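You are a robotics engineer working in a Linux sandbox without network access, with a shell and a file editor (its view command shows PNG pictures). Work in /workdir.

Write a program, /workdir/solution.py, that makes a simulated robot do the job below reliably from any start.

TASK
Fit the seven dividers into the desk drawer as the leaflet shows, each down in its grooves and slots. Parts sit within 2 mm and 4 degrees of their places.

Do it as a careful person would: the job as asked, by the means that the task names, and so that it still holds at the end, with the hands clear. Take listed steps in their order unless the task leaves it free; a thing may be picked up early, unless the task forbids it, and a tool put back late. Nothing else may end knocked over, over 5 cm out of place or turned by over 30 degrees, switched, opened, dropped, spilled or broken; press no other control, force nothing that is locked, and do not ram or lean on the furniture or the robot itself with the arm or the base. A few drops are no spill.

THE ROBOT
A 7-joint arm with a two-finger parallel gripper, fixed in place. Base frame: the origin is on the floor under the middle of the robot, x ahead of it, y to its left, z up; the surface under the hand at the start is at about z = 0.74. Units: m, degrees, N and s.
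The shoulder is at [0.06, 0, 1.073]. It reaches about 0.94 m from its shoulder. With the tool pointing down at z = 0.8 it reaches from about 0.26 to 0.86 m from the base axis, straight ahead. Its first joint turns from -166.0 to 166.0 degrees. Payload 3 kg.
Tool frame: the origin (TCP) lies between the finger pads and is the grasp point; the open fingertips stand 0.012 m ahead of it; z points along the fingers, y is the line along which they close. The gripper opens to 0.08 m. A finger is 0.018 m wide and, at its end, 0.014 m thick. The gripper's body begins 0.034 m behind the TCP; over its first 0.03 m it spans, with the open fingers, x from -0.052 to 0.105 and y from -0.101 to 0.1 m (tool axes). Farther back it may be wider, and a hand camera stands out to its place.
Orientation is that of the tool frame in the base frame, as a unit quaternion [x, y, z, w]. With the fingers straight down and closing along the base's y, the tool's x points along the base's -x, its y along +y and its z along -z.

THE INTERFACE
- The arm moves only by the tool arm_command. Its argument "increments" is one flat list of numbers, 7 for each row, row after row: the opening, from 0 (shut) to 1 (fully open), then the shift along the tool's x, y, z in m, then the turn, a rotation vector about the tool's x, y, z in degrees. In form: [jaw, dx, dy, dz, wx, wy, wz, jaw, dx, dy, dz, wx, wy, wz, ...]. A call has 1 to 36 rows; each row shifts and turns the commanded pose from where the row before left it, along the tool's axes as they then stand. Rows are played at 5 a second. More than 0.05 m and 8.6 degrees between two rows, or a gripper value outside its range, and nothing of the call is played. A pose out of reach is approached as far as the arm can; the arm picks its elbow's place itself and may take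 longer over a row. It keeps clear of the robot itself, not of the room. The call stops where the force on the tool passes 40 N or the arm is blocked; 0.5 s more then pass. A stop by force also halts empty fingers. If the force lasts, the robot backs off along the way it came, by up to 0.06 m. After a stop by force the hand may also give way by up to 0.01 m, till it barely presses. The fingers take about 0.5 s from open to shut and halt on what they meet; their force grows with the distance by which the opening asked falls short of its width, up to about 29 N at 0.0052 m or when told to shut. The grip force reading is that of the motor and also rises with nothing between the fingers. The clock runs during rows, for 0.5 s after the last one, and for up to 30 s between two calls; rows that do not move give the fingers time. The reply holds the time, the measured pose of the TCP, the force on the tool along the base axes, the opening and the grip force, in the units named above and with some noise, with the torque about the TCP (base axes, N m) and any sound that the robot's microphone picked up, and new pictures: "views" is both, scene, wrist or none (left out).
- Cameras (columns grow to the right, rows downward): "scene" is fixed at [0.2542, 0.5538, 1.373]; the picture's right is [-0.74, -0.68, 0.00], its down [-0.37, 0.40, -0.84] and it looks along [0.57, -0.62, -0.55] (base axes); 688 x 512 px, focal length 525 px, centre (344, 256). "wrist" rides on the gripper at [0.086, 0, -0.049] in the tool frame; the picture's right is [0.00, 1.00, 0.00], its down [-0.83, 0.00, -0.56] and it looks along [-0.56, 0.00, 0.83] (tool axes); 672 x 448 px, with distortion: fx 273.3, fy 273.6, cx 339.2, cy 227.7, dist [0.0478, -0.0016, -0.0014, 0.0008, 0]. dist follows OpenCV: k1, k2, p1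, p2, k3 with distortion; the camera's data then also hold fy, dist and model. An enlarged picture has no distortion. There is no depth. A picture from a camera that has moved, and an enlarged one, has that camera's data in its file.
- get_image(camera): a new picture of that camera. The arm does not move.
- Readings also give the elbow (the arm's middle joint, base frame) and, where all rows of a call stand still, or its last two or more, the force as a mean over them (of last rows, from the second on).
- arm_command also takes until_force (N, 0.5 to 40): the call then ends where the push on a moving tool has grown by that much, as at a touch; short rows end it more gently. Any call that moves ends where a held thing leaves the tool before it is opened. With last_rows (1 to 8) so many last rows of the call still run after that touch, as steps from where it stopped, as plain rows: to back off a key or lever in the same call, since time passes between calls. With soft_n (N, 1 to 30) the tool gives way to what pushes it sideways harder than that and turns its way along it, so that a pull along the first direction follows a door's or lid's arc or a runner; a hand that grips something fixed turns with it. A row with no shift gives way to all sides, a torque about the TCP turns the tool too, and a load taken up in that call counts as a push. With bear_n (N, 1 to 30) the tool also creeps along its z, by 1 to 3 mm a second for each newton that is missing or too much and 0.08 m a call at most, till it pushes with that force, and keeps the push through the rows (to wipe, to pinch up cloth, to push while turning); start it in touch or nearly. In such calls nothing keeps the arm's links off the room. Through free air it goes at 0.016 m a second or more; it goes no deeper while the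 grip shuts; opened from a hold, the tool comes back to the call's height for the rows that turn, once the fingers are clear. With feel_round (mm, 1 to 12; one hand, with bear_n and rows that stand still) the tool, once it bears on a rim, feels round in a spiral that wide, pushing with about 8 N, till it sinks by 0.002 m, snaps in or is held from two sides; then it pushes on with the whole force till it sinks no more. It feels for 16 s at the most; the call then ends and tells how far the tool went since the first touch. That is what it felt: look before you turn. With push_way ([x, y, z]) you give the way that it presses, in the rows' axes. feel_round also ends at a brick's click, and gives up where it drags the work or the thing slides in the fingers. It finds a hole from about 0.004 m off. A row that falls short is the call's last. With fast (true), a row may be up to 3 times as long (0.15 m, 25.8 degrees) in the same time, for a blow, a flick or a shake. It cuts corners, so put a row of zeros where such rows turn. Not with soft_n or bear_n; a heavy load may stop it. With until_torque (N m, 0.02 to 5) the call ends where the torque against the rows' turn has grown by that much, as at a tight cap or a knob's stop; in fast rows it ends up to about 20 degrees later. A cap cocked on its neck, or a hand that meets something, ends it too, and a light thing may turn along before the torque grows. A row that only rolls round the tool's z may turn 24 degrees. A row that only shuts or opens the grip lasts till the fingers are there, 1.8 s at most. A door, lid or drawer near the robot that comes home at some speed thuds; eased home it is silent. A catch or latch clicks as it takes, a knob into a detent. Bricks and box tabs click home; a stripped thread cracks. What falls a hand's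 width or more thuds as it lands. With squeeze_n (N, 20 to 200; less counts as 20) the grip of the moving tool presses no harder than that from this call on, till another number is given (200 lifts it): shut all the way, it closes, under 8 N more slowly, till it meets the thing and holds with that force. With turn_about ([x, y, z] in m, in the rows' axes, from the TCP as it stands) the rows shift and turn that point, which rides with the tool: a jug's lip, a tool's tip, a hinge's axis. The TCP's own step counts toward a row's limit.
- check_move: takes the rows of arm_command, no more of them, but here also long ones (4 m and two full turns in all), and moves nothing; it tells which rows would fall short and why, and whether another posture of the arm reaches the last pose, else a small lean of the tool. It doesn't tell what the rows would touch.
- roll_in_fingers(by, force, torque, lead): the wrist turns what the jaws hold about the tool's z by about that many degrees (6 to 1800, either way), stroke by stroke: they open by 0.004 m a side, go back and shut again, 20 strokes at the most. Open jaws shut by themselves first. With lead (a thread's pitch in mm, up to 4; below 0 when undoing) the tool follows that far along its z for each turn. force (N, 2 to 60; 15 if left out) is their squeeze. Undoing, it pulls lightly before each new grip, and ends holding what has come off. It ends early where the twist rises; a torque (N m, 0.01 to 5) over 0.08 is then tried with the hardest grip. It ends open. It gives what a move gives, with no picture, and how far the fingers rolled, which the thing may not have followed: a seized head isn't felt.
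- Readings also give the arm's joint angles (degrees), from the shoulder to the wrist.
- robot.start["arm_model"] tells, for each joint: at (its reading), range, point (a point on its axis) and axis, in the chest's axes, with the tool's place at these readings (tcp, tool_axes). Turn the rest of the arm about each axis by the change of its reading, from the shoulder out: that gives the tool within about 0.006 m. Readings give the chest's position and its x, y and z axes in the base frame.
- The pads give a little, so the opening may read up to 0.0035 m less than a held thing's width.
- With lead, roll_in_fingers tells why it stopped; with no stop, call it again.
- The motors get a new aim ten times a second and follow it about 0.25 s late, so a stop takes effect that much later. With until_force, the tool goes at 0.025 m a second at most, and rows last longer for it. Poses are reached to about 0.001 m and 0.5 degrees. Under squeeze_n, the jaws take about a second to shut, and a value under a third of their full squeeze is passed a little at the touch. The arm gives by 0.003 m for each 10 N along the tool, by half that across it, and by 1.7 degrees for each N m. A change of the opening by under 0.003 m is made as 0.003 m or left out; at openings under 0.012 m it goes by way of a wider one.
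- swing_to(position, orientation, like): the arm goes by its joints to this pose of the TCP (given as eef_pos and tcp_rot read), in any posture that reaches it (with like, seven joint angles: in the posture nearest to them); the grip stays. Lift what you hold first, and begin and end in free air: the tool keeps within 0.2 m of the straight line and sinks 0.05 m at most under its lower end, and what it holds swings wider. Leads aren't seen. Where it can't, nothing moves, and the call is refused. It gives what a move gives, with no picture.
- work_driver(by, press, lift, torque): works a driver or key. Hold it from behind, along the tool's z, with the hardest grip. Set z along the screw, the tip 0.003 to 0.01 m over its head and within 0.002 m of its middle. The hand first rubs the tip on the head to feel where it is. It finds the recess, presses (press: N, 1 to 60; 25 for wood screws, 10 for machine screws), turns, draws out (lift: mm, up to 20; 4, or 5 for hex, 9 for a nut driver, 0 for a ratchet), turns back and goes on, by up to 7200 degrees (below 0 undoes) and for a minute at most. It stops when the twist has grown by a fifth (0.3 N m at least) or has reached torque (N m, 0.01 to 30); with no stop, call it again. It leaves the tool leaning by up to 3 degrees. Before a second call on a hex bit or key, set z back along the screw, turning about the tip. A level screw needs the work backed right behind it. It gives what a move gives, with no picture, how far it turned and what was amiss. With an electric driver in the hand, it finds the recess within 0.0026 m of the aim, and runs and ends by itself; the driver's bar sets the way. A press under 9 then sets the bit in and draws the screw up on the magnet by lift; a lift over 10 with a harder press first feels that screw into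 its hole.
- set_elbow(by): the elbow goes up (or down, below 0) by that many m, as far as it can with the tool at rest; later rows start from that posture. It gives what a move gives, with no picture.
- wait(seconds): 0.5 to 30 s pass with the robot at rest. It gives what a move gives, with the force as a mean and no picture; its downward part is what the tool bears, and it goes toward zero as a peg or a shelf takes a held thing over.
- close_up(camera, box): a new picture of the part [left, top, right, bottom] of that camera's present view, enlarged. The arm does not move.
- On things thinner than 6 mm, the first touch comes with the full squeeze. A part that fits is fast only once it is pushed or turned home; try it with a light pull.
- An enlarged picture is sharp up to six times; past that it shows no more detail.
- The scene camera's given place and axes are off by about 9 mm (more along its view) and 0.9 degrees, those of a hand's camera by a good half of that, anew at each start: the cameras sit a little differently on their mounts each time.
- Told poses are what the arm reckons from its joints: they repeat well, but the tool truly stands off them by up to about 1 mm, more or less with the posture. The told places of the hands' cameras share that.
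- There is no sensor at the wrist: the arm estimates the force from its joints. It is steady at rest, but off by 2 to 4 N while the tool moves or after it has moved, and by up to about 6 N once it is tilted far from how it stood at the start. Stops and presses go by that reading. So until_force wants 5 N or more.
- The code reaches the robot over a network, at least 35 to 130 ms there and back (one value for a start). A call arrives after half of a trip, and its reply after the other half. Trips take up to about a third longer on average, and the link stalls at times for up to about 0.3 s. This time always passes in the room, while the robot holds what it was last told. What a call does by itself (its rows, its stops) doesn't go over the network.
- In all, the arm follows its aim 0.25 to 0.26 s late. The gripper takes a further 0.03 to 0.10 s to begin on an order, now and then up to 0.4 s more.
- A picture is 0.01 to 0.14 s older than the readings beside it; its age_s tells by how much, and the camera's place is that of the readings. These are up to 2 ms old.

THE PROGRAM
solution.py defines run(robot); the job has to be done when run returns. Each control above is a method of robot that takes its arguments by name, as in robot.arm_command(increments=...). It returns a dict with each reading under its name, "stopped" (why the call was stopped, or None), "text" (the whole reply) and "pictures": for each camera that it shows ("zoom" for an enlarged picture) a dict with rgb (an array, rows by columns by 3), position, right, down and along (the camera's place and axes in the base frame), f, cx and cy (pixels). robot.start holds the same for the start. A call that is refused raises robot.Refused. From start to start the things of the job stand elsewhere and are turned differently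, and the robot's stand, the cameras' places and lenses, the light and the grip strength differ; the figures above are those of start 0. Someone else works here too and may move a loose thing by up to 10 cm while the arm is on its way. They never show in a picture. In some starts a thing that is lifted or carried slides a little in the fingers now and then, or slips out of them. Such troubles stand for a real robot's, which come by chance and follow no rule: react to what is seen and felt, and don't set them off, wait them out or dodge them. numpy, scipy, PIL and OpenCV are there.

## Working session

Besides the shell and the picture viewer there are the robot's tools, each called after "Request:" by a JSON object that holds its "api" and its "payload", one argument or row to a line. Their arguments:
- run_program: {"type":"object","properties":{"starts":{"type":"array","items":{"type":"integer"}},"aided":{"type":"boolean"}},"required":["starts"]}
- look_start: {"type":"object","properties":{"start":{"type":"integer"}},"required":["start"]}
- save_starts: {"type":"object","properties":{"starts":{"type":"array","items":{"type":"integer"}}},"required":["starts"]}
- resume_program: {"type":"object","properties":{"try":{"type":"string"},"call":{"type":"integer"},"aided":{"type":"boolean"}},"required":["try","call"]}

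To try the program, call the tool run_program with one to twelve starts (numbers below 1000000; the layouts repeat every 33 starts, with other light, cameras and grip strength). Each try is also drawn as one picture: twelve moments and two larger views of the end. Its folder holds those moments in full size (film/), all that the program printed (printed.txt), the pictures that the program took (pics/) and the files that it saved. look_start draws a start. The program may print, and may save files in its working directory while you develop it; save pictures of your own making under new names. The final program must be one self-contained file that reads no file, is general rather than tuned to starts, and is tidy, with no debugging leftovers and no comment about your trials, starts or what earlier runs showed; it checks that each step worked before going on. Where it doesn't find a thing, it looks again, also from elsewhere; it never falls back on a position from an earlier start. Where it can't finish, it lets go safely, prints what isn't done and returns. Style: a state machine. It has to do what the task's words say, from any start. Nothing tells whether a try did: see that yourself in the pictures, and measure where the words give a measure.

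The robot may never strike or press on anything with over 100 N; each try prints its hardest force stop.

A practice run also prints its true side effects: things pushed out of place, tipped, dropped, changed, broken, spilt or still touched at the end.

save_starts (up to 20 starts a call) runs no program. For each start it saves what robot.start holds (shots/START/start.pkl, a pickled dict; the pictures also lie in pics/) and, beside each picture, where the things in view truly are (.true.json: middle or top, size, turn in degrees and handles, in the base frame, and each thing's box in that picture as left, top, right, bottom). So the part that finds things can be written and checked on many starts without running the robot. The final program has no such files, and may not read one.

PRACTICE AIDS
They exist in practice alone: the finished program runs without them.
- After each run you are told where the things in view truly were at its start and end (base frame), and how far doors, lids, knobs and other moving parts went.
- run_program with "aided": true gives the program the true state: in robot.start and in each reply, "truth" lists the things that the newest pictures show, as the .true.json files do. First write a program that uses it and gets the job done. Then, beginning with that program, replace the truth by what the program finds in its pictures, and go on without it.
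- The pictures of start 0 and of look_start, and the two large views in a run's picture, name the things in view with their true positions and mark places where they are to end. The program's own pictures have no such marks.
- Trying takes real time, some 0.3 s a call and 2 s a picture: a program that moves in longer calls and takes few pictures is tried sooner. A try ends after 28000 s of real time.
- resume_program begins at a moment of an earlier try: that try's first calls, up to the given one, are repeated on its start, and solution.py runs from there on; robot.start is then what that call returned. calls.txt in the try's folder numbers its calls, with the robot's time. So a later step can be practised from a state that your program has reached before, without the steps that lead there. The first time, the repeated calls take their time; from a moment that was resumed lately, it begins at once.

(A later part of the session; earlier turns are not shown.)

```bash
cd /workdir/dev; cat p4_grips.py
```

```text
# ------------------------------------------------------------------ gripping a stray divider

TOOL_DOWN = pose(pitch=180)
FINGERTIP = 12              # ahead of the TCP
GRIP_HEIGHT = 14            # of the TCP over the middle of a divider, in the usual grip
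FACES, EDGES = 2 * HALF_THICK, 2 * HALF_HEIGHT
SHOULDER, WRIST = np.array([60, 0, 1073]), (0, 0, -210)
REACH = 788                 # of the wrist from the shoulder, with a margin

# The hand as boxes in the tool frame, drawn out backward along the way that it comes.
# The fingertips are taken short, since they may touch what a divider lies on.
HAND = np.array([[(-22, 22), (-102, 102), (-400, -34)], [(-53, -28), (-26, 26), (-400, -44)],
                 [(20, 80), (-7, 7), (-400, -62)], [(65, 106), (-15, 15), (-400, -45)],
                 [(-48, 48), (-48, 48), (-400, -105)]])
FINGER = np.array([[(-10, 10), (0, thickness), (-400, z)]
                   for thickness, z in ((14.5, 9), (18, 0), (22, -10), (27, -21))])

# The tool's pose and opening, the size that the fingers shut on, and the divider's pose in them.
Grip = namedtuple("Grip", "cost tool opening size grasp")
# The tool's pose with the fingertips on a divider, and its two shifts in the base frame.
Drag = namedtuple("Drag", "tool corner end")


def hand_boxes(openings):
    boxes = np.r_[HAND, FINGER, FINGER * [[1], [-1], [1]]]
    sides = np.r_[np.zeros(len(HAND)), np.ones(len(FINGER)), -np.ones(len(FINGER))]
    return boxes + np.multiply.outer(np.outer(openings, sides), [[0], [.5], [0]])


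def clearance(frames, boxes, bodies, floor):
    """For each frame and its boxes, the least gap to the bodies; not exact below the floor."""
    least, backs = np.full(len(frames), 20.), inv(frames)
    middles, halves = boxes.mean(3), np.ptp(boxes, axis=3) / 2
    for body in bodies:
        left = np.flatnonzero(least > floor)
        seen = backs[left] @ body.pose
        own = np.swapaxes(seen[:, :3, :3], 1, 2)
        crossed = np.cross(own[:, :, None], np.eye(3)).reshape(-1, 9, 3) + 1e-9
        axes = np.concatenate([np.broadcast_to(np.eye(3), own.shape), own, crossed], axis=1)
        axes = np.swapaxes(axes / norm(axes, axis=2, keepdims=True), 1, 2)
        centres, extents = middles[left] @ axes, halves[left] @ np.abs(axes)
        for box in body.boxes:
            apart = np.abs(transform(seen, [box.mean(1)]) @ axes - centres) - extents
            apart -= (np.ptp(box, axis=1) / 2 @ np.abs(own @ axes))[:, None]
            least[left] = np.minimum(least[left], apart.max(2).min(1))
    return least


def outreach(tools):
    """How far the wrist is from the shoulder."""
    return norm(transform(tools, [WRIST])[..., 0, :] - SHOULDER, axis=-1)


def bearing(frames):
    return np.degrees(np.arctan2(frames[..., 1, 3], frames[..., 0, 3]))


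def wrist_turn(tools):
    """The tool's yaw from the arm's bearing, counted within the range of the last joint."""
    yaw = np.degrees(np.arctan2(-tools[..., 0, 1], tools[..., 1, 1]))
    return (yaw - bearing(tools) + 135) % 360 - 135


def rank_tools(cost, tools, openings, shifts, bodies):
    """The numbers of the best tool poses that stay clear of the bodies at each of the shifts."""
    tilt = np.degrees(np.arccos(np.clip(-tools[:, 2, 2], -1, 1)))
    cost = cost + (tilt / 25) ** 2 + (np.maximum(np.abs(wrist_turn(tools) - 45) - 110, 0) / 30) ** 2
    chosen = np.flatnonzero(np.isfinite(cost) & (tilt < 62) & (outreach(tools) < REACH + 25))
    least = np.full(len(cost), np.inf)
    for shift in shifts:
        gaps = clearance(pose(shift) @ tools[chosen], hand_boxes(openings[chosen]), bodies, 1.5)
        least[chosen] = np.minimum(least[chosen], gaps)
        chosen = chosen[gaps > 1.5]
    chosen = chosen[np.argsort((cost + (np.maximum(5 - least, 0) / 3) ** 2)[chosen])]
    return chosen[distinct(tools[chosen], (60, 60, 60, 10, 10, 10), 20)]


def spots_along(kind):
    count = int((kind.half - 10) / 12)
    return np.r_[np.linspace(-1, 1, 2 * count + 1) * (kind.half - 10), kind.grips[::2]]


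def face_grips(kind, frame):
    """The grips on both faces, over the top edge of frame. Where the tool leans against the
    divider, the fingers pinch its edge and turn it into line as they lift it."""
    spot, overlap, swing, lean, spare = np.array(list(product(
        spots_along(kind), (23, 15), range(-15, 61, 15),
        (-45, -35, -25, -15, -8, 0, 8, 15, 25, 35, 45), (8, 16)))).T
    pinch = along(0, spot) @ along(2, HALF_HEIGHT - overlap / 2)
    hand = along(2, FINGERTIP - overlap / 2) @ along(4, swing) @ TOOL_DOWN
    leaning = frame @ pinch @ along(3, lean)
    opening = (overlap * np.abs(np.sin(np.radians(lean))) + FACES) / np.cos(np.radians(lean)) + spare
    cost = (np.abs(spot - np.median(kind.grips)) / 100 + (spot / 100) ** 2 + (swing / 25) ** 2
            + (lean / 15) ** 2 + .7 * (overlap < 20) + .7 * (spare < 10))
    cost[(np.abs(lean) > 15) & (leaning[:, 2, 2] < frame[2, 2])] = np.inf
    return Grip(cost, leaning @ hand, opening, np.full(len(cost), FACES), inv(pinch @ hand))


def edge_grips(kind, frame):
    """The grips on both long edges, over the +y face of frame."""
    spot, depth, swing, lean, opening = np.array(list(product(
        spots_along(kind), (1, 2.5, 6, 11), range(-15, 31, 15), range(-18, 19, 6), (57, 64)))).T
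    rise = HALF_HEIGHT * np.abs(np.sin(np.radians(lean)))
    offset = (along(0, spot) @ pose(roll=-90) @ along(2, FINGERTIP - depth - rise)
              @ along(4, swing) @ along(3, lean) @ TOOL_DOWN)
    cost = (5 + (spot / 60) ** 2 + (swing / 20) ** 2 + (lean / 10) ** 2 + 4 / depth
            + .7 * (opening < 60))
    cost[depth + 2 * rise > 17] = np.inf
    return Grip(cost, frame @ offset, opening, np.full(len(cost), EDGES), inv(offset))


def plan_grips(kind, frame, others, sizes=(FACES, EDGES), whim=0):
    """The ways to grip a divider that lies at frame, the best first."""
    parts = []
    for (number, flip), size in product(enumerate(FLIPS), sizes):
        grips = (face_grips if size == FACES else edge_grips)(kind, frame @ flip)
        if number % (2 if kind.reversible else 4):
            # A wrong way round: after such a grip on its faces it has to be laid down again.
            grips = grips._replace(grasp=grips.grasp @ flip, cost=grips.cost + 12 * (size == FACES))
        parts.append(grips)
    grips = Grip(*map(np.concatenate, zip(*parts)))
    itself = Body([(kind.name, (-kind.half, kind.half), (-HALF_THICK, HALF_THICK), (-HALF_HEIGHT, HALF_HEIGHT))])
    itself.pose = frame
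    cost = grips.cost + RANDOM.uniform(0, whim, len(grips.cost))
    ranked = rank_tools(cost, grips.tool, grips.opening, [(0, 0, 0)], [itself, *others])
    return [Grip(*[values[number] for values in grips]) for number in ranked]


def slides(divider, others):
    """The level paths of two legs, as (corner, end), on which a divider meets nothing."""
    steps, upright, found = np.arange(0, 161, 5), abs(divider.pose[2, 1]) < .2, []
    for turn, bend in product((0, 90, 180, 270), (90, -90)):
        first, second = [np.outer(steps, pose(yaw=heading(divider.pose) + yaw)[:3, 0])
                         for yaw in (turn, turn + bend)]
        frames = np.tile(divider.pose, (len(steps) ** 2, 1, 1))
        frames[:, :3, 3] += (first[:, None] + second).reshape(-1, 3)
        boxes = np.tile(divider.bounds, (len(frames), 1, 1, 1))
        gaps = np.array([clearance(frames, boxes, [body], 0) for body in others]).T
        free = (gaps > np.minimum(gaps[0], -1) - 1).all(1).reshape(len(steps), -1)
        free = np.cumprod(free[:, :1], axis=0) * np.cumprod(free, axis=1)
        tight = 1 - cv2.blur(free.astype(float), (1, 3))
        for a, b in np.argwhere(free):
            toppling = upright * steps[a if turn % 180 else b]
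            cost = steps[a] + steps[b] + 60 * tight[a, b] + 5 * toppling
            found.append((cost, first[a], first[a] + second[b]))
    return [path for _, *path in sorted(found, key=lambda entry: entry[0])]


def settled(divider):
    """The pose that a nearly flat divider takes once it is off whatever props it up."""
    frame = divider.pose
    if abs(frame[2, 1]) < .9:
        return frame
    lowest = transform(frame, list(product(*divider.bounds[0])))[:, 2].min()
    return pose((*frame[:2, 3], lowest + HALF_THICK), heading(frame), 0, np.copysign(90, frame[2, 1]))


def drag_paths(divider, others, stir):
    """The paths that end where a divider can be gripped; then, or to stir it, any that turn or
    tip it."""
    tried = [np.zeros(3)]
    for corner, end in [] if stir else slides(divider, others):
        if len(tried) < 60 and norm(tried - end, axis=1).min() > 19:
            tried.append(end)
            grips = plan_grips(divider.kind, pose(end) @ settled(divider), others)
            if grips and grips[0].cost < 15 + len(tried) / 5:
                last = end - corner if norm(end - corner) else end
                yield corner, end + 10 * last / norm(last)
    for length, spread in ((50, 20), (25, 20), (25, 90)):
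        for yaw in RANDOM.permutation([90, -90]) + RANDOM.uniform(-spread, spread, 2):
            yield np.zeros(3), length * pose(yaw=heading(divider.pose) + yaw)[:3, 0]


def plan_drags(divider, others, stir):
    """The ways to drag a divider to a better place with the fingertips, the best first."""
    count, frame = 1500, divider.pose
    up = 1 if abs(frame[2, 1]) > .35 else 2
    points = RANDOM.uniform(-.8, .8, (count, 3)) * divider.bounds[0, :, 1]
    points[:, up] = np.sign(frame[2, up]) * divider.bounds[0, up, 1]
    tips = RANDOM.uniform((-6, -8, FINGERTIP), (6, 8, FINGERTIP), (count, 3))
    tools = (along(3, RANDOM.normal(0, 12, count)) @ along(4, RANDOM.normal(0, 12, count))
             @ along(5, RANDOM.uniform(0, 360, count)) @ TOOL_DOWN)
    tools[:, :3, 3] = transform(frame, points) - transform(tools, tips[:, None])[:, 0]
    squareness = np.abs(tools[:, :3, 2] @ frame[:3, up])
    cost = (((points / (40, 10, 15)) ** 2).sum(1) + ((tips[:, :2] / 8) ** 2).sum(1)
            + 30 * (1 - squareness))
    for corner, end in drag_paths(divider, others, stir):
        shifts = np.r_[np.linspace(0, corner, 8), np.linspace(corner, end, 8)]
        for number in rank_tools(cost, tools, np.zeros(count), shifts, others)[:5]:
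            yield Drag(tools[number], corner, end)
```

```bash
cd /workdir/dev; cat p5_arm.py
```

```text
# ---------------------------------------------------------------------------------- the arm

TOUCH_FORCE, FULL_OPENING = 8, 80


class Slipped(Exception):
    """What the fingers held has left them."""


class Blocked(Exception):
    """The tool has not arrived where it was sent."""


class Arm:
    """Moves the tool to poses of the base frame, and takes pictures."""

    def __init__(self, robot):
        self.robot = robot
        self.note(robot.start)
        self.aim, self.opening, self.load = self.tool, FULL_OPENING, None
        self.told_mount = inv(self.tool) @ camera_pose(robot.start["pictures"]["wrist"])
        self.mount = self.told_mount

    def note(self, reply):
        self.tool = pose(1000 * np.asarray(reply["eef_pos"]))
        self.tool[:3, :3] = Rotation.from_quat(reply["tcp_rot"]).as_matrix()
        self.width, self.joints = 1000 * reply["width"], reply["joint angles"]

    def rows_through(self, targets, stride, turn=7):
        """The rows that lead through the targets, and the aim after each."""
        rows, aims = [], [self.aim]
        for target in targets:
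            start, whole = aims[-1], step_between(aims[-1], target)
            count = int(max(norm(whole[:3]) / stride, norm(whole[3:]) / turn)) + 1
            for share in np.arange(1, count + 1) / count:
                step = step_between(aims[-1], start @ motion(whole * share))
                step = np.r_[step[:3].round(1), step[3:].round(2)]
                rows.append([self.opening / FULL_OPENING, *step[:3] / 1000, *step[3:]])
                aims.append(aims[-1] @ motion(step))
        rest = [self.opening / FULL_OPENING] + 6 * [0]
        return rows + 2 * [rest], aims[1:] + 2 * aims[-1:]

    def reaches(self, *targets):
        rows, _ = self.rows_through(targets, 150, 30)
        return "short" not in self.robot.check_move(increments=np.ravel(rows[:36]).tolist())["text"]

    def move(self, *targets, stride=35, **options):
        """Goes through the targets in straight lines; tells whether nothing stopped it."""
        rows, aims = self.rows_through(targets, stride)
        for first in range(0, len(rows), 36):
            part = slice(first, first + 36)
            reply = self.robot.arm_command(increments=np.ravel(rows[part]).tolist(), **options)
            self.note(reply)
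            arrived = not reply["stopped"] and is_near(aims[part][-1], self.tool, (4, 4, 4, 2, 2, 2))
            self.aim = aims[part][-1] if arrived else self.tool
            if self.load and not self.spans(self.load):
                self.load = None
                raise Slipped
            if not arrived:
                return False
        return True

    def go(self, *targets, stride=35):
        """A move that has to arrive; if it does not, the tool goes back the way that it came."""
        way = [self.aim, *self.rows_through(targets, stride)[1]]
        if not self.move(*targets, stride=stride):
            reached = np.argmin([norm(step_between(self.tool, aim)) for aim in way])
            self.move(*way[max(reached - 1, 0)::-1])
            raise Blocked

    def raise_elbow(self):
        """Brings the elbow back up where a slanted grip has left it out to the side."""
        if abs(self.joints[2]) > 25:
            self.note(self.robot.set_elbow(by=.3))

    def touch(self, target, force=TOUCH_FORCE):
        """Goes gently toward the target; tells whether the way was free. The force reading
        drifts in motion, so a touch counts only if it comes again at the same spot."""
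        for extra in (0, 3, 6, 9):
            before = self.tool
            if self.move(target, stride=4, until_force=force + extra):
                return True
            if extra and norm(step_between(before, self.tool)[:3]) < 2:
                break
        return False

    def spans(self, size):
        return .85 * size - 1.4 < self.width < size + 2.5

    def grip(self, size):
        """Shuts the fingers; tells whether they hold something of that size."""
        self.open(0)
        self.load = size if self.spans(size) else None
        return self.load is not None

    def open(self, opening):
        self.opening, self.load = opening, None
        self.move(self.aim)

    def view_of(self, picture):
        tool = camera_pose(picture) @ inv(self.told_mount)
        return View(picture, tool, self.width, self.mount)

    def look(self):
        return self.view_of(self.robot.get_image(camera="wrist")["pictures"]["wrist"])

    def look_from_room(self):
        return View(self.robot.get_image(camera="scene")["pictures"]["scene"])
```

```bash
cd /workdir/dev; sed -n 1,420p p6_job.py
```

```text
# ---------------------------------------------------------------------------------- the job

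TRAVEL_HEIGHT, SEARCH_HEIGHT = 140, 200     # of the TCP over the board
CLEAR, HOVER, ENTERED = 100, 66, 55         # of a held divider's lowest point over the board
STAND_OFF = 40                              # from which the hand comes straight in
APPROACH_OPENING, RELEASE_OPENING, LOOSE_OPENING = 24, 16, 12
CALIBRATION_POSES = [pose((-30, 0, 185), 0, 15), pose((-20, -10, 160), -60), pose((-10, 0, 160)),
                     pose((-60, 0, 210), 0, -15), pose((-20, -20, 170), 80)]
SEARCH_ANGLES = [(70, 0), (10, 15), (-55, 0)]
SEARCH_SPOTS = [(-30, 0), (-30, 280), (-30, -280), (-240, 0), (-240, 280), (-240, -280),
                (-60, 470), (-60, -470)]

# The top of the drawer's front panel serves to change grips: a divider stands on it,
# or lies on it with its top edge jutting out toward the robot.
STANDING = pose((-125, 0, PANEL_TOP + HALF_HEIGHT), 90)
LYING = pose((-128, 0, PANEL_TOP + HALF_THICK), 90, 0, -90)


class GiveUp(Exception):
    """A step has failed too often."""


def backed(tool, distance):
    return tool @ pose((0, 0, -distance))


def lower_corners(kind, frame):
    return transform(frame, [(-kind.half, 0, -HALF_HEIGHT), (kind.half, 0, -HALF_HEIGHT)])


class Job:
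    """The state machine: each state is a method that returns the next one."""

    def __init__(self, robot):
        self.arm, self.palette = Arm(robot), Palette()
        self.board, self.drawer, self.surroundings = make_board(), make_drawer(), make_surroundings()
        self.dividers = [Divider(kind, holder) for kind, holder in HOLDERS]
        self.bodies = [self.board, self.drawer, *self.dividers]
        self.set_kit(pose((700, 0, BOARD_TOP)))
        pictures = robot.start["pictures"]
        self.views = [View(pictures["scene"]), self.arm.view_of(pictures["wrist"])]
        self.number = self.divider = self.grasp = self.grip = None
        self.spots, self.attempts = [], Counter()

    # ---------------------------------------------------------------- helpers: the model

    def attempt(self, what, most):
        """Counts an attempt at a step for the present divider; returns how many came before."""
        before = self.attempts[what, self.number]
        if before == most:
            raise GiveUp(f"could not {what}")
        self.attempts[what, self.number] += 1
        return before

    def set_kit(self, frame):
        change = frame @ inv(self.board.pose)
        for body in (self.surroundings, *self.bodies):
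            body.pose = change @ body.pose
        self.set_drawer(frame)

    def set_drawer(self, frame):
        self.drawer.pose = frame
        for divider in self.dividers:
            if divider.place is not None:
                divider.pose = frame @ PLACES[divider.place][1]

    def others(self, body):
        return [other for other in self.bodies if other is not body]

    def obstacles(self):
        return [self.surroundings, *self.others(self.divider)]

    def place(self):
        return self.drawer.pose @ PLACES[self.number][1]

    def candidates(self):
        """The dividers that could fill the present place."""
        return [divider for divider in self.dividers
                if divider.place is None and divider.kind is PLACES[self.number][0]]

    def in_holder(self, divider):
        return is_near(self.board.pose @ divider.holder, divider.pose, (20, 3, 3, 5, 3, 3))

    def is_possible(self, frame):
        """Whether the divider could lie at frame without passing through the kit."""
        return clearance(frame[None], self.divider.boxes[None], self.others(self.divider), -6)[0] > -6

    def height(self, frame):
        return frame[2, 3] - self.drawer.pose[2, 3]

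    def lower_edge(self):
        """The heights of the two ends of the divider's lower edge."""
        return lower_corners(self.divider.kind, inv(self.drawer.pose) @ self.divider.pose)[:, 2]

    def usual_grasp(self, frame):
        """The grasp that keeps the divider within reach both at frame and at its place."""
        for spot in self.divider.kind.grips:
            offset = pose((spot, 0, GRIP_HEIGHT)) @ TOOL_DOWN
            if all(outreach(at @ offset) < REACH for at in (frame, self.place())):
                break
        return inv(offset)

    def grasp_is_good(self):
        return self.arm.load == FACES and is_near(
            inv(self.usual_grasp(self.place())), inv(self.grasp), (18, 3, 7, 3, 6, 3))

    # --------------------------------------------------------------- helpers: looking

    def fit(self, body, views, spread, **options):
        return fit_edges(body, views, self.others(body), spread, **options)

    def fit_drawer(self, view, spread):
        fit = self.fit(self.drawer, [view], spread)
        found = fit.support > .48 and fit.score > 600
        if found:
            self.set_drawer(fit.pose)
        return found

    def look_at_kit(self):
        """A view whose camera is set right by the drawer, where enough of that shows."""
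        view = self.arm.look()
        fit = self.fit(self.drawer, [view], (2, 2, 1, .3, .3, .5))
        if fit.support > .48 and fit.slack[:3].max() < .15:
            view.camera = self.drawer.pose @ inv(fit.pose) @ view.camera
        return view

    def look_round(self, spot):
        """Views of a point of the base frame from several sides."""
        views, self.arm.opening = [], FULL_OPENING
        for yaw, pitch in SEARCH_ANGLES:
            tool = pose(spot, heading(self.drawer.pose) + yaw, pitch) @ TOOL_DOWN
            camera = tool @ self.arm.mount @ pose(roll=10)
            tool = pose(spot - camera[:3, 3] - 250 * camera[:3, 2]) @ tool
            tool[:2, 3] *= 1 - max(outreach(tool) - REACH + 20, 0) / norm(tool[:2, 3])
            self.arm.move(*self.route(tool, SEARCH_HEIGHT))
            views.append(self.look_at_kit())
        return views

    def measure_grasp(self, view):
        """Updates how the divider sits in the fingers; tells whether it was seen there."""
        options = dict(start=view.tool @ self.grasp, pivot=inv(self.grasp))
        roll = .03 if self.arm.load == FACES else 8
        turned = self.fit(self.divider, [view], (.3, .3, .3, .03, 3, .2), **options)
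        slid = self.fit(self.divider, [view], (4, .3, 12, roll, 5, .2), **options)
        fit = slid if slid.score > 1.15 * turned.score else turned
        if fit.support > .5:
            self.grasp = inv(view.tool) @ fit.pose
        self.divider.pose = view.tool @ self.grasp
        return fit.support > .5

    def seating(self, divider, number, views):
        """How far the worse end of a divider stands out of its place, or None if it is not there."""
        place = self.drawer.pose @ PLACES[number][1]
        fit = self.fit(divider, views, (.5, .4, 4, .4, 2, .15), start=place)
        ends = lower_corners(divider.kind, inv(place) @ fit.pose)
        return np.abs(ends[:, 2] + HALF_HEIGHT).max() if fit.support > .58 else None

    # ---------------------------------------------------------------- helpers: moving

    def over_drawer(self, offset):
        return levelled(self.drawer.pose) @ offset @ TOOL_DOWN

    def at_height(self, tool, height):
        return raised(tool, height - self.height(tool))

    def route(self, target, height=TRAVEL_HEIGHT):
        """Waypoints to the target, so high that the hand and its load clear the kit."""
        stops = [self.arm.aim, target]
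        first, last = [bearing(stop) + wrist_turn(stop) for stop in stops]
        if max(abs(last - first), norm(step_between(*stops)[3:])) > 30:
            # The tool turns while it points down, which keeps the wrist from flipping over.
            turns = zip((self.arm.aim, self.arm.aim, target), (first, (first + last) / 2, last))
            stops[1:1] = [pose(stop[:3, 3], yaw) @ TOOL_DOWN for stop, yaw in turns]
        points = np.array([corner for box in HAND for corner in product(*box)])
        if self.arm.load:
            points = np.r_[points, transform(self.grasp, list(product(*self.divider.bounds[0])))]
        turns = np.concatenate([start @ motion(np.outer(np.linspace(0, 1, 9), step_between(start, end)))
                                for start, end in zip(stops, stops[1:])])
        height = max(height, self.height(target), CLEAR - (turns[:, 2, :3] @ points.T).min())
        return [self.at_height(stop, height) for stop in stops] + [target]

    def travel(self, target, height=TRAVEL_HEIGHT):
        self.arm.go(*self.route(target, height), stride=25 if self.arm.load else 35)
        if target[2, 2] < -.95:
            self.arm.raise_elbow()

    def back_off(self, distance):
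        self.arm.move(backed(self.arm.aim, distance), stride=12)

    def tool_for(self, frame, lower_edge):
        """The tool's pose that has the held divider over frame, its lower edge at that height."""
        return raised(frame, lower_edge - FLOOR_TOP) @ inv(self.grasp)

    def lower(self, height, force=TOUCH_FORCE):
        """Lowers the held divider till its lower edge is that high, or till it meets something."""
        return self.arm.touch(raised(self.arm.aim, height - self.lower_edge().mean()), force)

    def can_reach(self, tool, *further):
        return self.arm.reaches(*self.route(backed(tool, STAND_OFF), SEARCH_HEIGHT), tool, *further)

    def set_on_panel(self, frame):
        """Brings the held divider down on the front panel, to that pose of the drawer frame."""
        self.set_drawer(self.board.pose)
        frame = self.drawer.pose @ frame
        over_panel = self.arm.aim.copy()
        over_panel[:2, 3] = (frame @ inv(self.grasp))[:2, 3]
        self.travel(over_panel)
        self.travel(raised(frame @ inv(self.grasp), 45))
        self.measure_grasp(self.arm.look())
        self.arm.go(raised(frame @ inv(self.grasp), 34), stride=8)
        self.arm.load, self.divider.pose = None, frame
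        self.arm.touch(raised(frame @ inv(self.grasp), -1.5), 6)

    # ------------------------------------------------------------ states: finding the kit

    def survey(self):
        """Finds the kit by its colours, then measures the drawer from above."""
        self.attempt("find the drawer", 5)
        self.set_kit(search_kit(self.views, self.bodies, self.board.pose)[0])
        self.travel(self.over_drawer(pose((-50, 0, 260))))
        view = self.arm.look()
        self.set_kit(match_kit([view], self.bodies, self.board.pose, self.board.pose)[0])
        if not self.fit_drawer(view, (10, 10, 5, .7, .7, 2)):
            return self.stand_back
        self.set_kit(levelled(self.drawer.pose))
        return self.calibrate

    def stand_back(self):
        """Takes new views for a survey, from higher up and from another side each time."""
        side = (-1) ** self.attempts["find the drawer", self.number]
        self.travel(self.over_drawer(pose((-200, 150 * side, 320), -25 * side)))
        self.views = [self.arm.look_from_room(), self.arm.look()]
        return self.survey

    def calibrate(self):
        """Measures the camera's mount, the drawer's pose and the colours from several views."""
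        sightings, self.views = [], []
        for offset in CALIBRATION_POSES:
            self.arm.move(self.over_drawer(offset))
            view = self.arm.look()
            if self.fit_drawer(view, (5, 5, 4, .7, .7, 1)):
                sightings.append((view.tool, inv(view.camera) @ self.drawer.pose))
                self.set_kit(self.drawer.pose)
                self.palette.learn(view, self.bodies)
        if len(sightings) < len(CALIBRATION_POSES) - 1:
            return self.stand_back
        self.arm.mount, frame = solve_mount(sightings, self.arm.told_mount, self.drawer.pose)
        self.set_kit(levelled(frame))
        return self.lift if self.arm.load else self.choose

    # ---------------------------------------------------------- states: fitting a divider

    def choose(self):
        """Takes on the leaflet's next place."""
        filled = {divider.place for divider in self.dividers}
        self.number = next((n for n in range(len(PLACES)) if n not in filled), None)
        if self.number is None:
            return self.review
        self.divider = self.candidates()[0]
        return self.locate if self.in_holder(self.divider) else self.search

    def locate(self):
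        """Measures the divider in its holder from close by."""
        self.arm.opening = APPROACH_OPENING
        self.grasp = self.usual_grasp(self.divider.pose)
        self.travel(raised(levelled(self.divider.pose) @ inv(self.grasp), 45))
        fit = self.fit(self.divider, [self.arm.look()], (6, 4, .7, .5, .1, 1))
        if fit.support < .6:
            return self.search
        self.divider.pose = fit.pose
        return self.pick

    def pick(self):
        target = levelled(self.divider.pose) @ inv(self.grasp)
        self.arm.go(raised(target, 25))
        if self.arm.touch(target) and self.arm.grip(FACES):
            view = self.arm.look()
            offset = step_between(view.tool @ TOOL_DOWN, self.divider.pose)
            self.grasp = TOOL_DOWN @ motion(offset * (1, 0, 1, 0, 1, 0))
            if self.measure_grasp(view):
                self.arm.move(raised(self.arm.aim, 25), stride=8)
                return self.carry
        return self.let_go

    def carry(self):
        self.travel(self.tool_for(levelled(self.place()), HOVER + 25))
        view = self.arm.look()
        if not self.measure_grasp(view) or not self.grasp_is_good():
            return self.regrip
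        return self.align if self.fit_drawer(view, (4, 4, 2, .3, .3, 1)) else self.stand_back

    def align(self):
        """Steers the divider, just over the walls, till both its ends are over their grooves."""
        self.attempt("line the divider up with its grooves", 12)
        aim = self.tool_for(levelled(self.place()), HOVER)
        for count in range(16):
            # The joints stick on small steps, so each try comes in afresh from the same side.
            self.arm.go(raised(aim, 8) @ pose(yaw=1.5), raised(aim, 4), aim, stride=8)
            view = self.arm.look()
            if not (self.measure_grasp(view) and self.grasp_is_good()
                    and self.fit_drawer(view, (2, 2, 1, .15, .15, .5))):
                break
            ends = lower_corners(self.divider.kind, inv(self.place()) @ self.divider.pose)
            across, lengthwise = np.abs(ends[:, 1]).max(), abs(ends[:, 0].mean())
            level = np.abs(self.lower_edge() - HOVER).max() < 2.5
            if level and max(across, lengthwise) < .4 + .03 * count:
                return self.enter
            miss = step_between(view.tool, self.tool_for(self.place(), HOVER))
            miss[3] = 0
            aim = aim @ motion(miss * (1 if count == 0 or not level else .6))
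        return self.carry

    def enter(self):
        """Lowers the divider a little way into its grooves, and sees that both ends went in."""
        self.lower(ENTERED)
        if self.measure_grasp(self.arm.look()) and np.abs(self.lower_edge() - ENTERED).max() < 2:
            return self.seat
        self.arm.move(raised(self.arm.aim, 18), stride=6)
        return self.align

    def seat(self):
        self.lower(FLOOR_TOP - 1)
        self.arm.open(RELEASE_OPENING)
        self.back_off(30)
        self.divider.pose = self.place()
        return self.inspect

    def inspect(self):
        """Measures the divider in the drawer from two sides."""
        self.attempt("get the divider down in its grooves", 10)
        side = PLACES[self.number][1][1, 3]
        self.arm.move(self.at_height(self.arm.aim, TRAVEL_HEIGHT))
        views = [self.look_at_kit()]
        self.travel(self.over_drawer(pose((-45, side - np.copysign(100, side), TRAVEL_HEIGHT))))
        views.append(self.look_at_kit())
        error = self.seating(self.divider, self.number, views)
        if error is not None and error < 1.5:
            self.divider.place = self.number
            return self.choose
        return self.search if error is None or self.attempts["press it home", self.number] else self.press

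    def press(self):
        """Pushes a divider that stands high down with the fingertips, near each end."""
        self.attempt("press it home", 3)
        self.arm.opening = 0
        for end in (-1, 1):
            target = self.place() @ pose((end * (self.divider.kind.half - 30), 0, HALF_HEIGHT + 11)) @ TOOL_DOWN
            self.travel(raised(target, 25))
            self.arm.touch(target, 15)
        return self.inspect

    def review(self):
        """Measures all dividers once more, with the hand clear of the drawer."""
        self.attempt("keep all dividers down", 4)
        views = self.look_round(transform(self.drawer.pose, [(-15, 0, 40)])[0])
        for divider in self.dividers:
            error = self.seating(divider, divider.place, views)
            if error is None or error > 1.8:
                self.divider, self.number, divider.place = divider, divider.place, None
                return self.inspect
        return None

    # ------------------------------------------------- states: taking up a stray divider

    def unwind(self):
        """After a move that fell short: rises, and tries again from the arm's plain posture."""
        count = self.attempt("move the arm as planned", 6)
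        self.arm.move(self.at_height(self.arm.aim, SEARCH_HEIGHT + 20 * count), stride=15)
        self.arm.raise_elbow()
        self.travel(self.over_drawer(pose((-100, 0, SEARCH_HEIGHT), 45 * (count % 3))))
        return self.lift if self.arm.load else self.search if self.divider else self.stand_back

    def slipped(self):
        self.divider.pose = self.arm.tool @ self.grasp
        return self.let_go

    def let_go(self):
        self.arm.open(min(self.arm.width + 12, FULL_OPENING))
        self.back_off(STAND_OFF)
        return self.search

    def search(self):
        """Makes sure of the drawer, and lists where to look: first where the divider was last."""
        self.attempt("take the divider up", 20)
        self.arm.opening = FULL_OPENING
        self.set_drawer(self.board.pose)
        self.travel(self.over_drawer(pose((-30, 0, SEARCH_HEIGHT))), SEARCH_HEIGHT)
        last, self.divider.pose = self.divider.pose, raised(self.divider.pose, -1000)
        found = self.fit_drawer(self.arm.look(), (4, 4, 2, .3, .3, 1))
        if not found or not is_near(self.board.pose, self.drawer.pose, (3, 3, 3, 1, 1, 1)):
            return self.stand_back
        self.set_drawer(self.board.pose)
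        self.spots = [(inv(self.board.pose) @ last)[:2, 3], *SEARCH_SPOTS]
        return self.scan

    def scan(self):
        if not self.spots:
            raise GiveUp("could not find the divider")
        self.attempt("find the divider", 60)
        spot = transform(self.board.pose, [(*self.spots.pop(0), 30)])[0]
        self.views = self.look_round(spot)
        seen = find_stray(self.divider, self.views, self.obstacles(), self.palette, spot)
        found = next(filter(self.is_possible, seen), None)
        if found is None:
            return self.scan
        if norm(found[:2, 3] - spot[:2]) > 110:
            self.spots.insert(0, (inv(self.board.pose) @ found)[:2, 3])
            return self.scan
        self.divider.pose = found
        flips = FLIPS[::2] if self.divider.kind.reversible else FLIPS[:1]
        if any(is_near(self.place(), found @ flip, (2, 2, 1.5, 2, 1, 1)) for flip in flips):
            return self.inspect
        return self.plan

    def plan(self):
        """Chooses a grip that is clear and in reach; after failures, less by the book."""
        if any(other.place is not None and other.place > self.number for other in self.dividers):
            raise GiveUp("could not correct a divider that lies under others")
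        seen = inv(self.board.pose) @ self.divider.pose
        juts_out = norm((seen[:3, 3] - LYING[:3, 3])[::2]) < 6 and seen[0, 2] < -.98
```

```bash
cd /workdir/dev; sed -n 420,541p p6_job.py; cat tail.py; cat x_drop.py; cat sum.py
```

```text
        juts_out = norm((seen[:3, 3] - LYING[:3, 3])[::2]) < 6 and seen[0, 2] < -.98
        grips = plan_grips(self.divider.kind, self.divider.pose, self.obstacles(),
                           [FACES] if juts_out else [FACES, EDGES],
                           whim=min(self.attempts["get a grip", self.number], 4))
        self.grip = next((grip for grip in grips if self.can_reach(grip.tool)), None)
        if self.grip:
            return self.take
        twins = [other for other in self.candidates()
                 if other is not self.divider and self.in_holder(other)]
        if twins and abs(seen[1, 3]) > 175:
            # It lies beside the drawer; there is more room round it once its twin is gone.
            self.divider = twins[0]
            return self.locate
        return self.drag

    def take(self):
        """Measures the divider once more from close by, and grips it as planned."""
        self.arm.opening, self.grasp = self.grip.opening, self.grip.grasp
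        self.travel(backed(self.grip.tool, STAND_OFF), SEARCH_HEIGHT)
        fit = self.fit(self.divider, [self.arm.look()], (1.5, 1.5, 1.5, 1, .3, .3))
        target = self.grip.tool
        if fit.support > .5:
            target = fit.pose @ inv(self.divider.pose) @ target
        self.arm.go(backed(target, 32), stride=8)
        self.arm.touch(target, 6)
        if is_near(target, self.arm.tool, (3, 3, 4, 2, 2, 2)):
            self.arm.open(0)
            self.arm.touch(raised(self.arm.aim, 20), 25)
            if self.arm.grip(self.grip.size):
                return self.lift
        self.attempt("get a grip", 10)
        return self.let_go

    def drag(self):
        """Slides a divider that cannot be gripped where it lies, with the fingertips on it."""
        stir = self.attempt("get the divider free", 9) % 3 == 2
        for tool, *shifts in plan_drags(self.divider, self.obstacles(), stir):
            if self.can_reach(tool, *[pose(shift) @ tool for shift in shifts]):
                break
        else:
            raise GiveUp("could not get at the divider")
        self.arm.opening = 0
        self.travel(backed(tool, STAND_OFF), SEARCH_HEIGHT)
        if not self.arm.touch(backed(tool, -6), 5):
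            self.arm.move(*[pose(shift) @ self.arm.aim for shift in shifts], stride=5, bear_n=5)
            self.divider.pose = pose(shifts[-1]) @ self.divider.pose
        self.back_off(30)
        self.arm.aim = self.arm.tool
        return self.search

    def lift(self):
        """Lifts the divider clear, and goes on by how it sits in the fingers."""
        self.attempt("bring the divider upright", 25)
        if not self.arm.touch(raised(self.arm.aim, 30), 20):
            self.attempt("get a grip", 10)
            return self.let_go
        self.arm.move(self.route(self.arm.aim)[0], stride=12)
        self.measure_grasp(self.arm.look())
        if self.grasp_is_good():
            return self.carry
        upright = self.arm.load == FACES and self.grasp[1, 1] > .9 and self.grasp[2, 2] < 0
        return self.regrip if upright else self.lay

    def regrip(self):
        """Stands the divider on the panel between loose fingers, and shifts to the usual grip."""
        self.attempt("change the grip", 10)
        self.set_on_panel(STANDING)
        self.grasp = self.usual_grasp(self.place())
        target = self.divider.pose @ inv(self.grasp)
        turned = target.copy()
        turned[:3, 3] = self.arm.aim[:3, 3]
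        self.arm.open(LOOSE_OPENING)
        self.arm.move(turned, target, stride=8)
        return self.lift if self.arm.grip(FACES) else self.let_go

    def lay(self):
        """Lays the divider flat on the panel, where a finger can get under its edge."""
        by_faces = self.arm.load == FACES
        frames = [LYING @ flip for flip in FLIPS[::2]]
        if by_faces:
            # It comes down aslant, and the panel then levers it flat in the fingers.
            pinch = pose((0, 0, HALF_HEIGHT - 8))
            frames = [LYING @ pinch @ pose(roll=45) @ inv(pinch) @ flip for flip in FLIPS]
        frame = min(frames, key=lambda frame: (frame @ inv(self.grasp))[2, 2])
        self.set_on_panel(frame @ pose((-35, 0, 0)))
        if by_faces:
            self.arm.move(raised(self.divider.pose @ inv(self.grasp), 2), stride=3)
        return self.let_go

    # ------------------------------------------------------------------ states: the end

    def finish(self):
        print("All seven dividers are in place.")

    def abandon(self):
        """Sets down what the fingers hold, takes the hand clear and tells what is left."""
        missing = sorted(set(range(len(PLACES))) - {divider.place for divider in self.dividers})
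        print("Not in place:", ", ".join(f"{n + 1} ({PLACES[n][0].name})" for n in missing))
        try:
            if self.arm.load:
                self.arm.load = None
                self.arm.touch(self.at_height(self.arm.aim, 0))
            self.arm.open(min(self.arm.width + 12, FULL_OPENING))
            self.back_off(STAND_OFF)
            self.arm.move(self.route(self.arm.aim, SEARCH_HEIGHT)[0])
        except self.arm.robot.Refused as refusal:
            print("The hand could not be taken clear:", refusal)


def run(robot):
    job = Job(robot)
    state = job.survey
    while state:
        try:
            state = state()
        except Slipped:
            state = job.slipped
        except Blocked:
            state = job.unwind
        except (GiveUp, robot.Refused) as reason:
            print("Stopped:", reason)
            state = job.abandon


# ---- practice only
import pickle as _pk, time as _time, sys as _sys
np.set_printoptions(precision=2, suppress=True, linewidth=200)
_LOG = []; _N = [0]; _TRUTH = [None]; _DROP = [None]
class _Robot:
    def __init__(s, r):
        s._r = r; s.start = r.start; s.Refused = r.Refused
        _TRUTH[0] = r.start.get('truth')
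    def __getattr__(s, name):
        f = getattr(s._r, name)
        def g(**kw):
            if name == 'arm_command' and _DROP[0] is not None and len(kw['increments']) > 7 * 8:
                rows = np.reshape(kw['increments'], (-1, 7)); k = int(_DROP[0] * (len(rows) - 1)); _DROP[0] = None
                rows = np.vstack([rows[:k + 2], np.zeros((3, 7))]); rows[k:k + 3, 0] = .1
                rep = f(increments=rows.ravel().tolist()); rep['stopped'] = 'induced'; rep['text'] += '\ninduced drop at row %d' % k
            else:
                rep = f(**kw)
            _N[0] += 1
            lite = {k: v for k, v in rep.items() if k != 'pictures'}
            lite['pictures'] = {c: {k: v for k, v in p.items() if k != 'rgb'} for c, p in (rep.get('pictures') or {}).items()}
            for p in (rep.get('pictures') or {}).values(): p['call'] = _N[0]
            _LOG.append(('call', _N[0], name, kw, lite))
            if rep.get('truth'): _TRUTH[0] = rep['truth']
            if rep.get('stopped') or 'short' in rep['text'] or 'sound' in rep['text'] or 'heard' in rep['text']:
                if name != 'check_move':
                    extra = [l for l in rep['text'].split('\n') if l.split(':')[0] not in ('eef_pos','tcp_rot','torque','grip_force','joint angles','elbow','chest position','chest axes','mean force','truth') and not l.startswith('joints allow')]
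                    print('   !', _N[0], ' | '.join(extra)[:420])
            return rep
        return g
_view_init = View.__init__
def _vi(self, picture, *a, **k):
    _view_init(self, picture, *a, **k); self.call = picture.get('call', 0)
View.__init__ = _vi
_fit = Job.fit
def _f(self, body, views, spread, **o):
    start = o.get('start'); start = body.pose if start is None else start
    r = _fit(self, body, views, spread, **o)
    name = 'drawer' if body is self.drawer else 'div%d' % self.dividers.index(body)
    _LOG.append(('fit', views[0].call, name, dict(spread=spread, start=start, fit=tuple(r), cameras=[v.camera for v in views], calls=[v.call for v in views], tool=views[0].tool, width=self.arm.width, poses=[b.pose for b in self.bodies])))
    if VERBOSE > 1 or (VERBOSE and r.support < .62):
        print('     fit', views[0].call, name, step_between(start, r.pose), round(r.support, 2), round(r.score))
    return r
Job.fit = _f
def _desc(self, P):
    r = inv(self.board.pose) @ P
    e = Rotation.from_matrix(r[:3, :3]).as_euler('ZYX', degrees=True)
    return 'at %s ypr %s' % (r[:3, 3].round(1), e.round(1))
def _truth(self):
    c = [t for t in _TRUTH[0] or [] if t['name'].startswith(self.divider.kind.name)]
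    if not c: return ''
    t = min(c, key=lambda t: norm(np.array(t['centre']) * 1000 - self.divider.pose[:3, 3]))
    return ' err %s tilt %s' % ((self.divider.pose[:3, 3] - np.array(t['centre']) * 1000).round(1), t['tilt'])
_HOOK = [None]
def _wrap(name):
    f = getattr(Job, name)
    def g(self):
        n0 = _N[0]; t0 = _time.process_time()
        if _HOOK[0]: _HOOK[0](self, name)
        try: nxt = f(self)
        except Blocked:
            print('%s[%s] %d-%d > BLOCKED' % (name, self.number, n0 + 1, _N[0])); raise
        except Slipped:
            print('%s[%s] %d-%d SLIPPED' % (name, self.number, n0 + 1, _N[0])); raise
        info = ''
        if self.divider is not None and self.number is not None and name in ('align', 'enter'):
            e = lower_corners(self.divider.kind, inv(self.place()) @ self.divider.pose)
            info = 'ends y %s x %.2f z %s grasp %s' % (e[:, 1], e[:, 0].mean(), e[:, 2] + SEAT, step_between(TOOL_DOWN, self.grasp))
        if name == 'calibrate': _LOG.append(('mount', self.arm.told_mount, self.arm.mount))
        if name == 'calibrate': info = str(step_between(self.arm.told_mount, self.arm.mount)) + str(step_between(np.eye(4), self.drawer.pose))
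        if name == 'inspect': info = str(step_between(_LOG[-1][3]['start'], _LOG[-1][3]['fit'][0])) + ' %.2f' % _LOG[-1][3]['fit'][1] if _LOG[-1][0] == 'fit' else ''
        if name == 'review': info = str([round(e[3]['fit'][1], 2) for e in _LOG[-7:] if e[0] == 'fit']) + str([round(step_between(e[3]['start'], e[3]['fit'][0])[2], 1) for e in _LOG[-7:] if e[0] == 'fit'])
        if name == 'scan':
            _LOG.append(('scan', self.dividers.index(self.divider), [v.call for v in self.views], [v.camera for v in self.views], [b.pose for b in self.bodies], _TRUTH[0], nxt.__name__))
            if nxt.__name__ != 'scan': info = _desc(self, self.divider.pose) + _truth(self)
        if name == 'plan' and nxt.__name__ == 'take':
            G = self.grip
            info = 'cost %.1f open %d size %d tilt %.0f turn %.0f' % (G.cost, G.opening, G.size, np.degrees(np.arccos(min(1, -G.tool[2, 2]))), wrist_turn(G.tool)) + ' tool %s lean %.0f' % (step_between(np.eye(4), inv(G.grasp) @ TOOL_DOWN).round(), np.degrees(np.arcsin(min(1, abs(G.tool[:3, 1] @ self.divider.pose[:3, 2 if G.size == 4 else 1])))))
        if name == 'drag': info = _desc(self, self.divider.pose) + ' hand ' + _desc(self, self.arm.tool @ TOOL_DOWN) + ' cpu %.0f' % (_time.process_time() - t0)
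        if name in ('take', 'lift', 'regrip'): info = 'w %.1f tool %s' % (self.arm.width, step_between(np.eye(4), inv(self.grasp) @ TOOL_DOWN).round(1))
        if VERBOSE or name not in ('choose', 'locate', 'pick', 'carry', 'seat', 'slipped', 'let_go', 'search') or nxt.__name__ in ('let_go', 'regrip', 'stand_back') and name != 'slipped':
            print('%s[%s] %d-%d > %s %s' % (name, self.number, n0 + 1, _N[0], getattr(nxt, '__name__', None), info))
        return nxt
    g.__name__ = name
    setattr(Job, name, g)
for _n in STATES:
    if hasattr(Job, _n): _wrap(_n)
_run = run
import builtins as _b
_F = open('trace.txt', 'w')
def print(*a): _b.print(*a, file=_F, flush=True)
def run(robot):
    try:
        _r=_Robot(robot); _run(_r)
        if 'All seven' not in open('trace.txt').read(): _r.get_image(camera='wrist'); _r.get_image(camera='scene')
    except Exception:
        import traceback; print(traceback.format_exc()); raise
    finally:
        _pk.dump(_LOG, open('log.pkl', 'wb'))
        _b.print(' | '.join(l for l in open('trace.txt').read().split('\n') if l.startswith(('All seven','Stopped','Not in','Traceback')))[:200])
_DONE=set(); _RNG=[None]
def _hook(job,name):
    if _RNG[0] is None: _RNG[0]=np.random.default_rng(int(job.views[0].rgb.sum()))
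    if name=='carry' and job.number not in _DONE:
        _DONE.add(job.number)
        if _RNG[0].random()<DROP_CHANCE: _DROP[0]=_RNG[0].uniform(.25,.85)
_HOOK[0]=_hook
DROP_CHANCE=1
import sys,glob,re
# compact summary: per start, the chain of recovery states
for d in sorted(glob.glob('/workdir/runs/%s_*'%sys.argv[1])):
    T=open(d+'/trace.txt').read().split('\n')
    out=[]
    for l in T:
        m=re.match(r'(\w+)\[(\w+)\] (\d+)-\d+ (> (\w+)|SLIPPED) ?(.*)',l)
        if m:
            st,k,n,_,nx,info=m.groups()
            if nx is None: out.append('\n  #%s %s slip@%s'%(k,st,n))
            elif nx=='BLOCKED': out.append('%s-BLOCKED@%s'%(st,n))
            elif st=='scan' and nx!='scan':
                p=re.findall(r'\[([^\]]*)\]',info); f=lambda s:','.join('%.0f'%float(x) for x in s.split())
                out.append('(%s|%s)'%(f(p[0]),f(p[1]))+('!err %s'%f(p[2]) if len(p)>2 and max(abs(float(x)) for x in p[2].split())>2.5 else ''))
            elif st=='scan': out.append('scan')
            elif st=='plan': out.append('twin' if nx=='locate' else ('E' if 'size 50' in info else 'F')+info.split('lean ')[-1] if nx=='take' else '')
            elif st in('take','lift','regrip','pick') and nx=='let_go': out.append('%s-FAIL@%s'%(st,n))
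            elif st in('drag','lay','regrip','press','stand_back','unwind'): out.append(st+'@'+n)
            elif st=='align' and nx!='enter' or st=='enter' and nx!='seat' or st=='inspect' and nx!='choose' or st=='review' and nx not in('finish','None') or st=='carry' or st=='locate': out.append('%s[%s]>%s@%s'%(st,k,nx,n))
        elif l.startswith(('Stopped','Traceback')): out.append('\n  '+l)
        elif l.startswith('   !') and re.search('passed|blocked|over 40|limit',l): out.append('FORCE@'+l.split()[1])
    print(d.split('/')[-1],' '.join(o for o in out if o))
```

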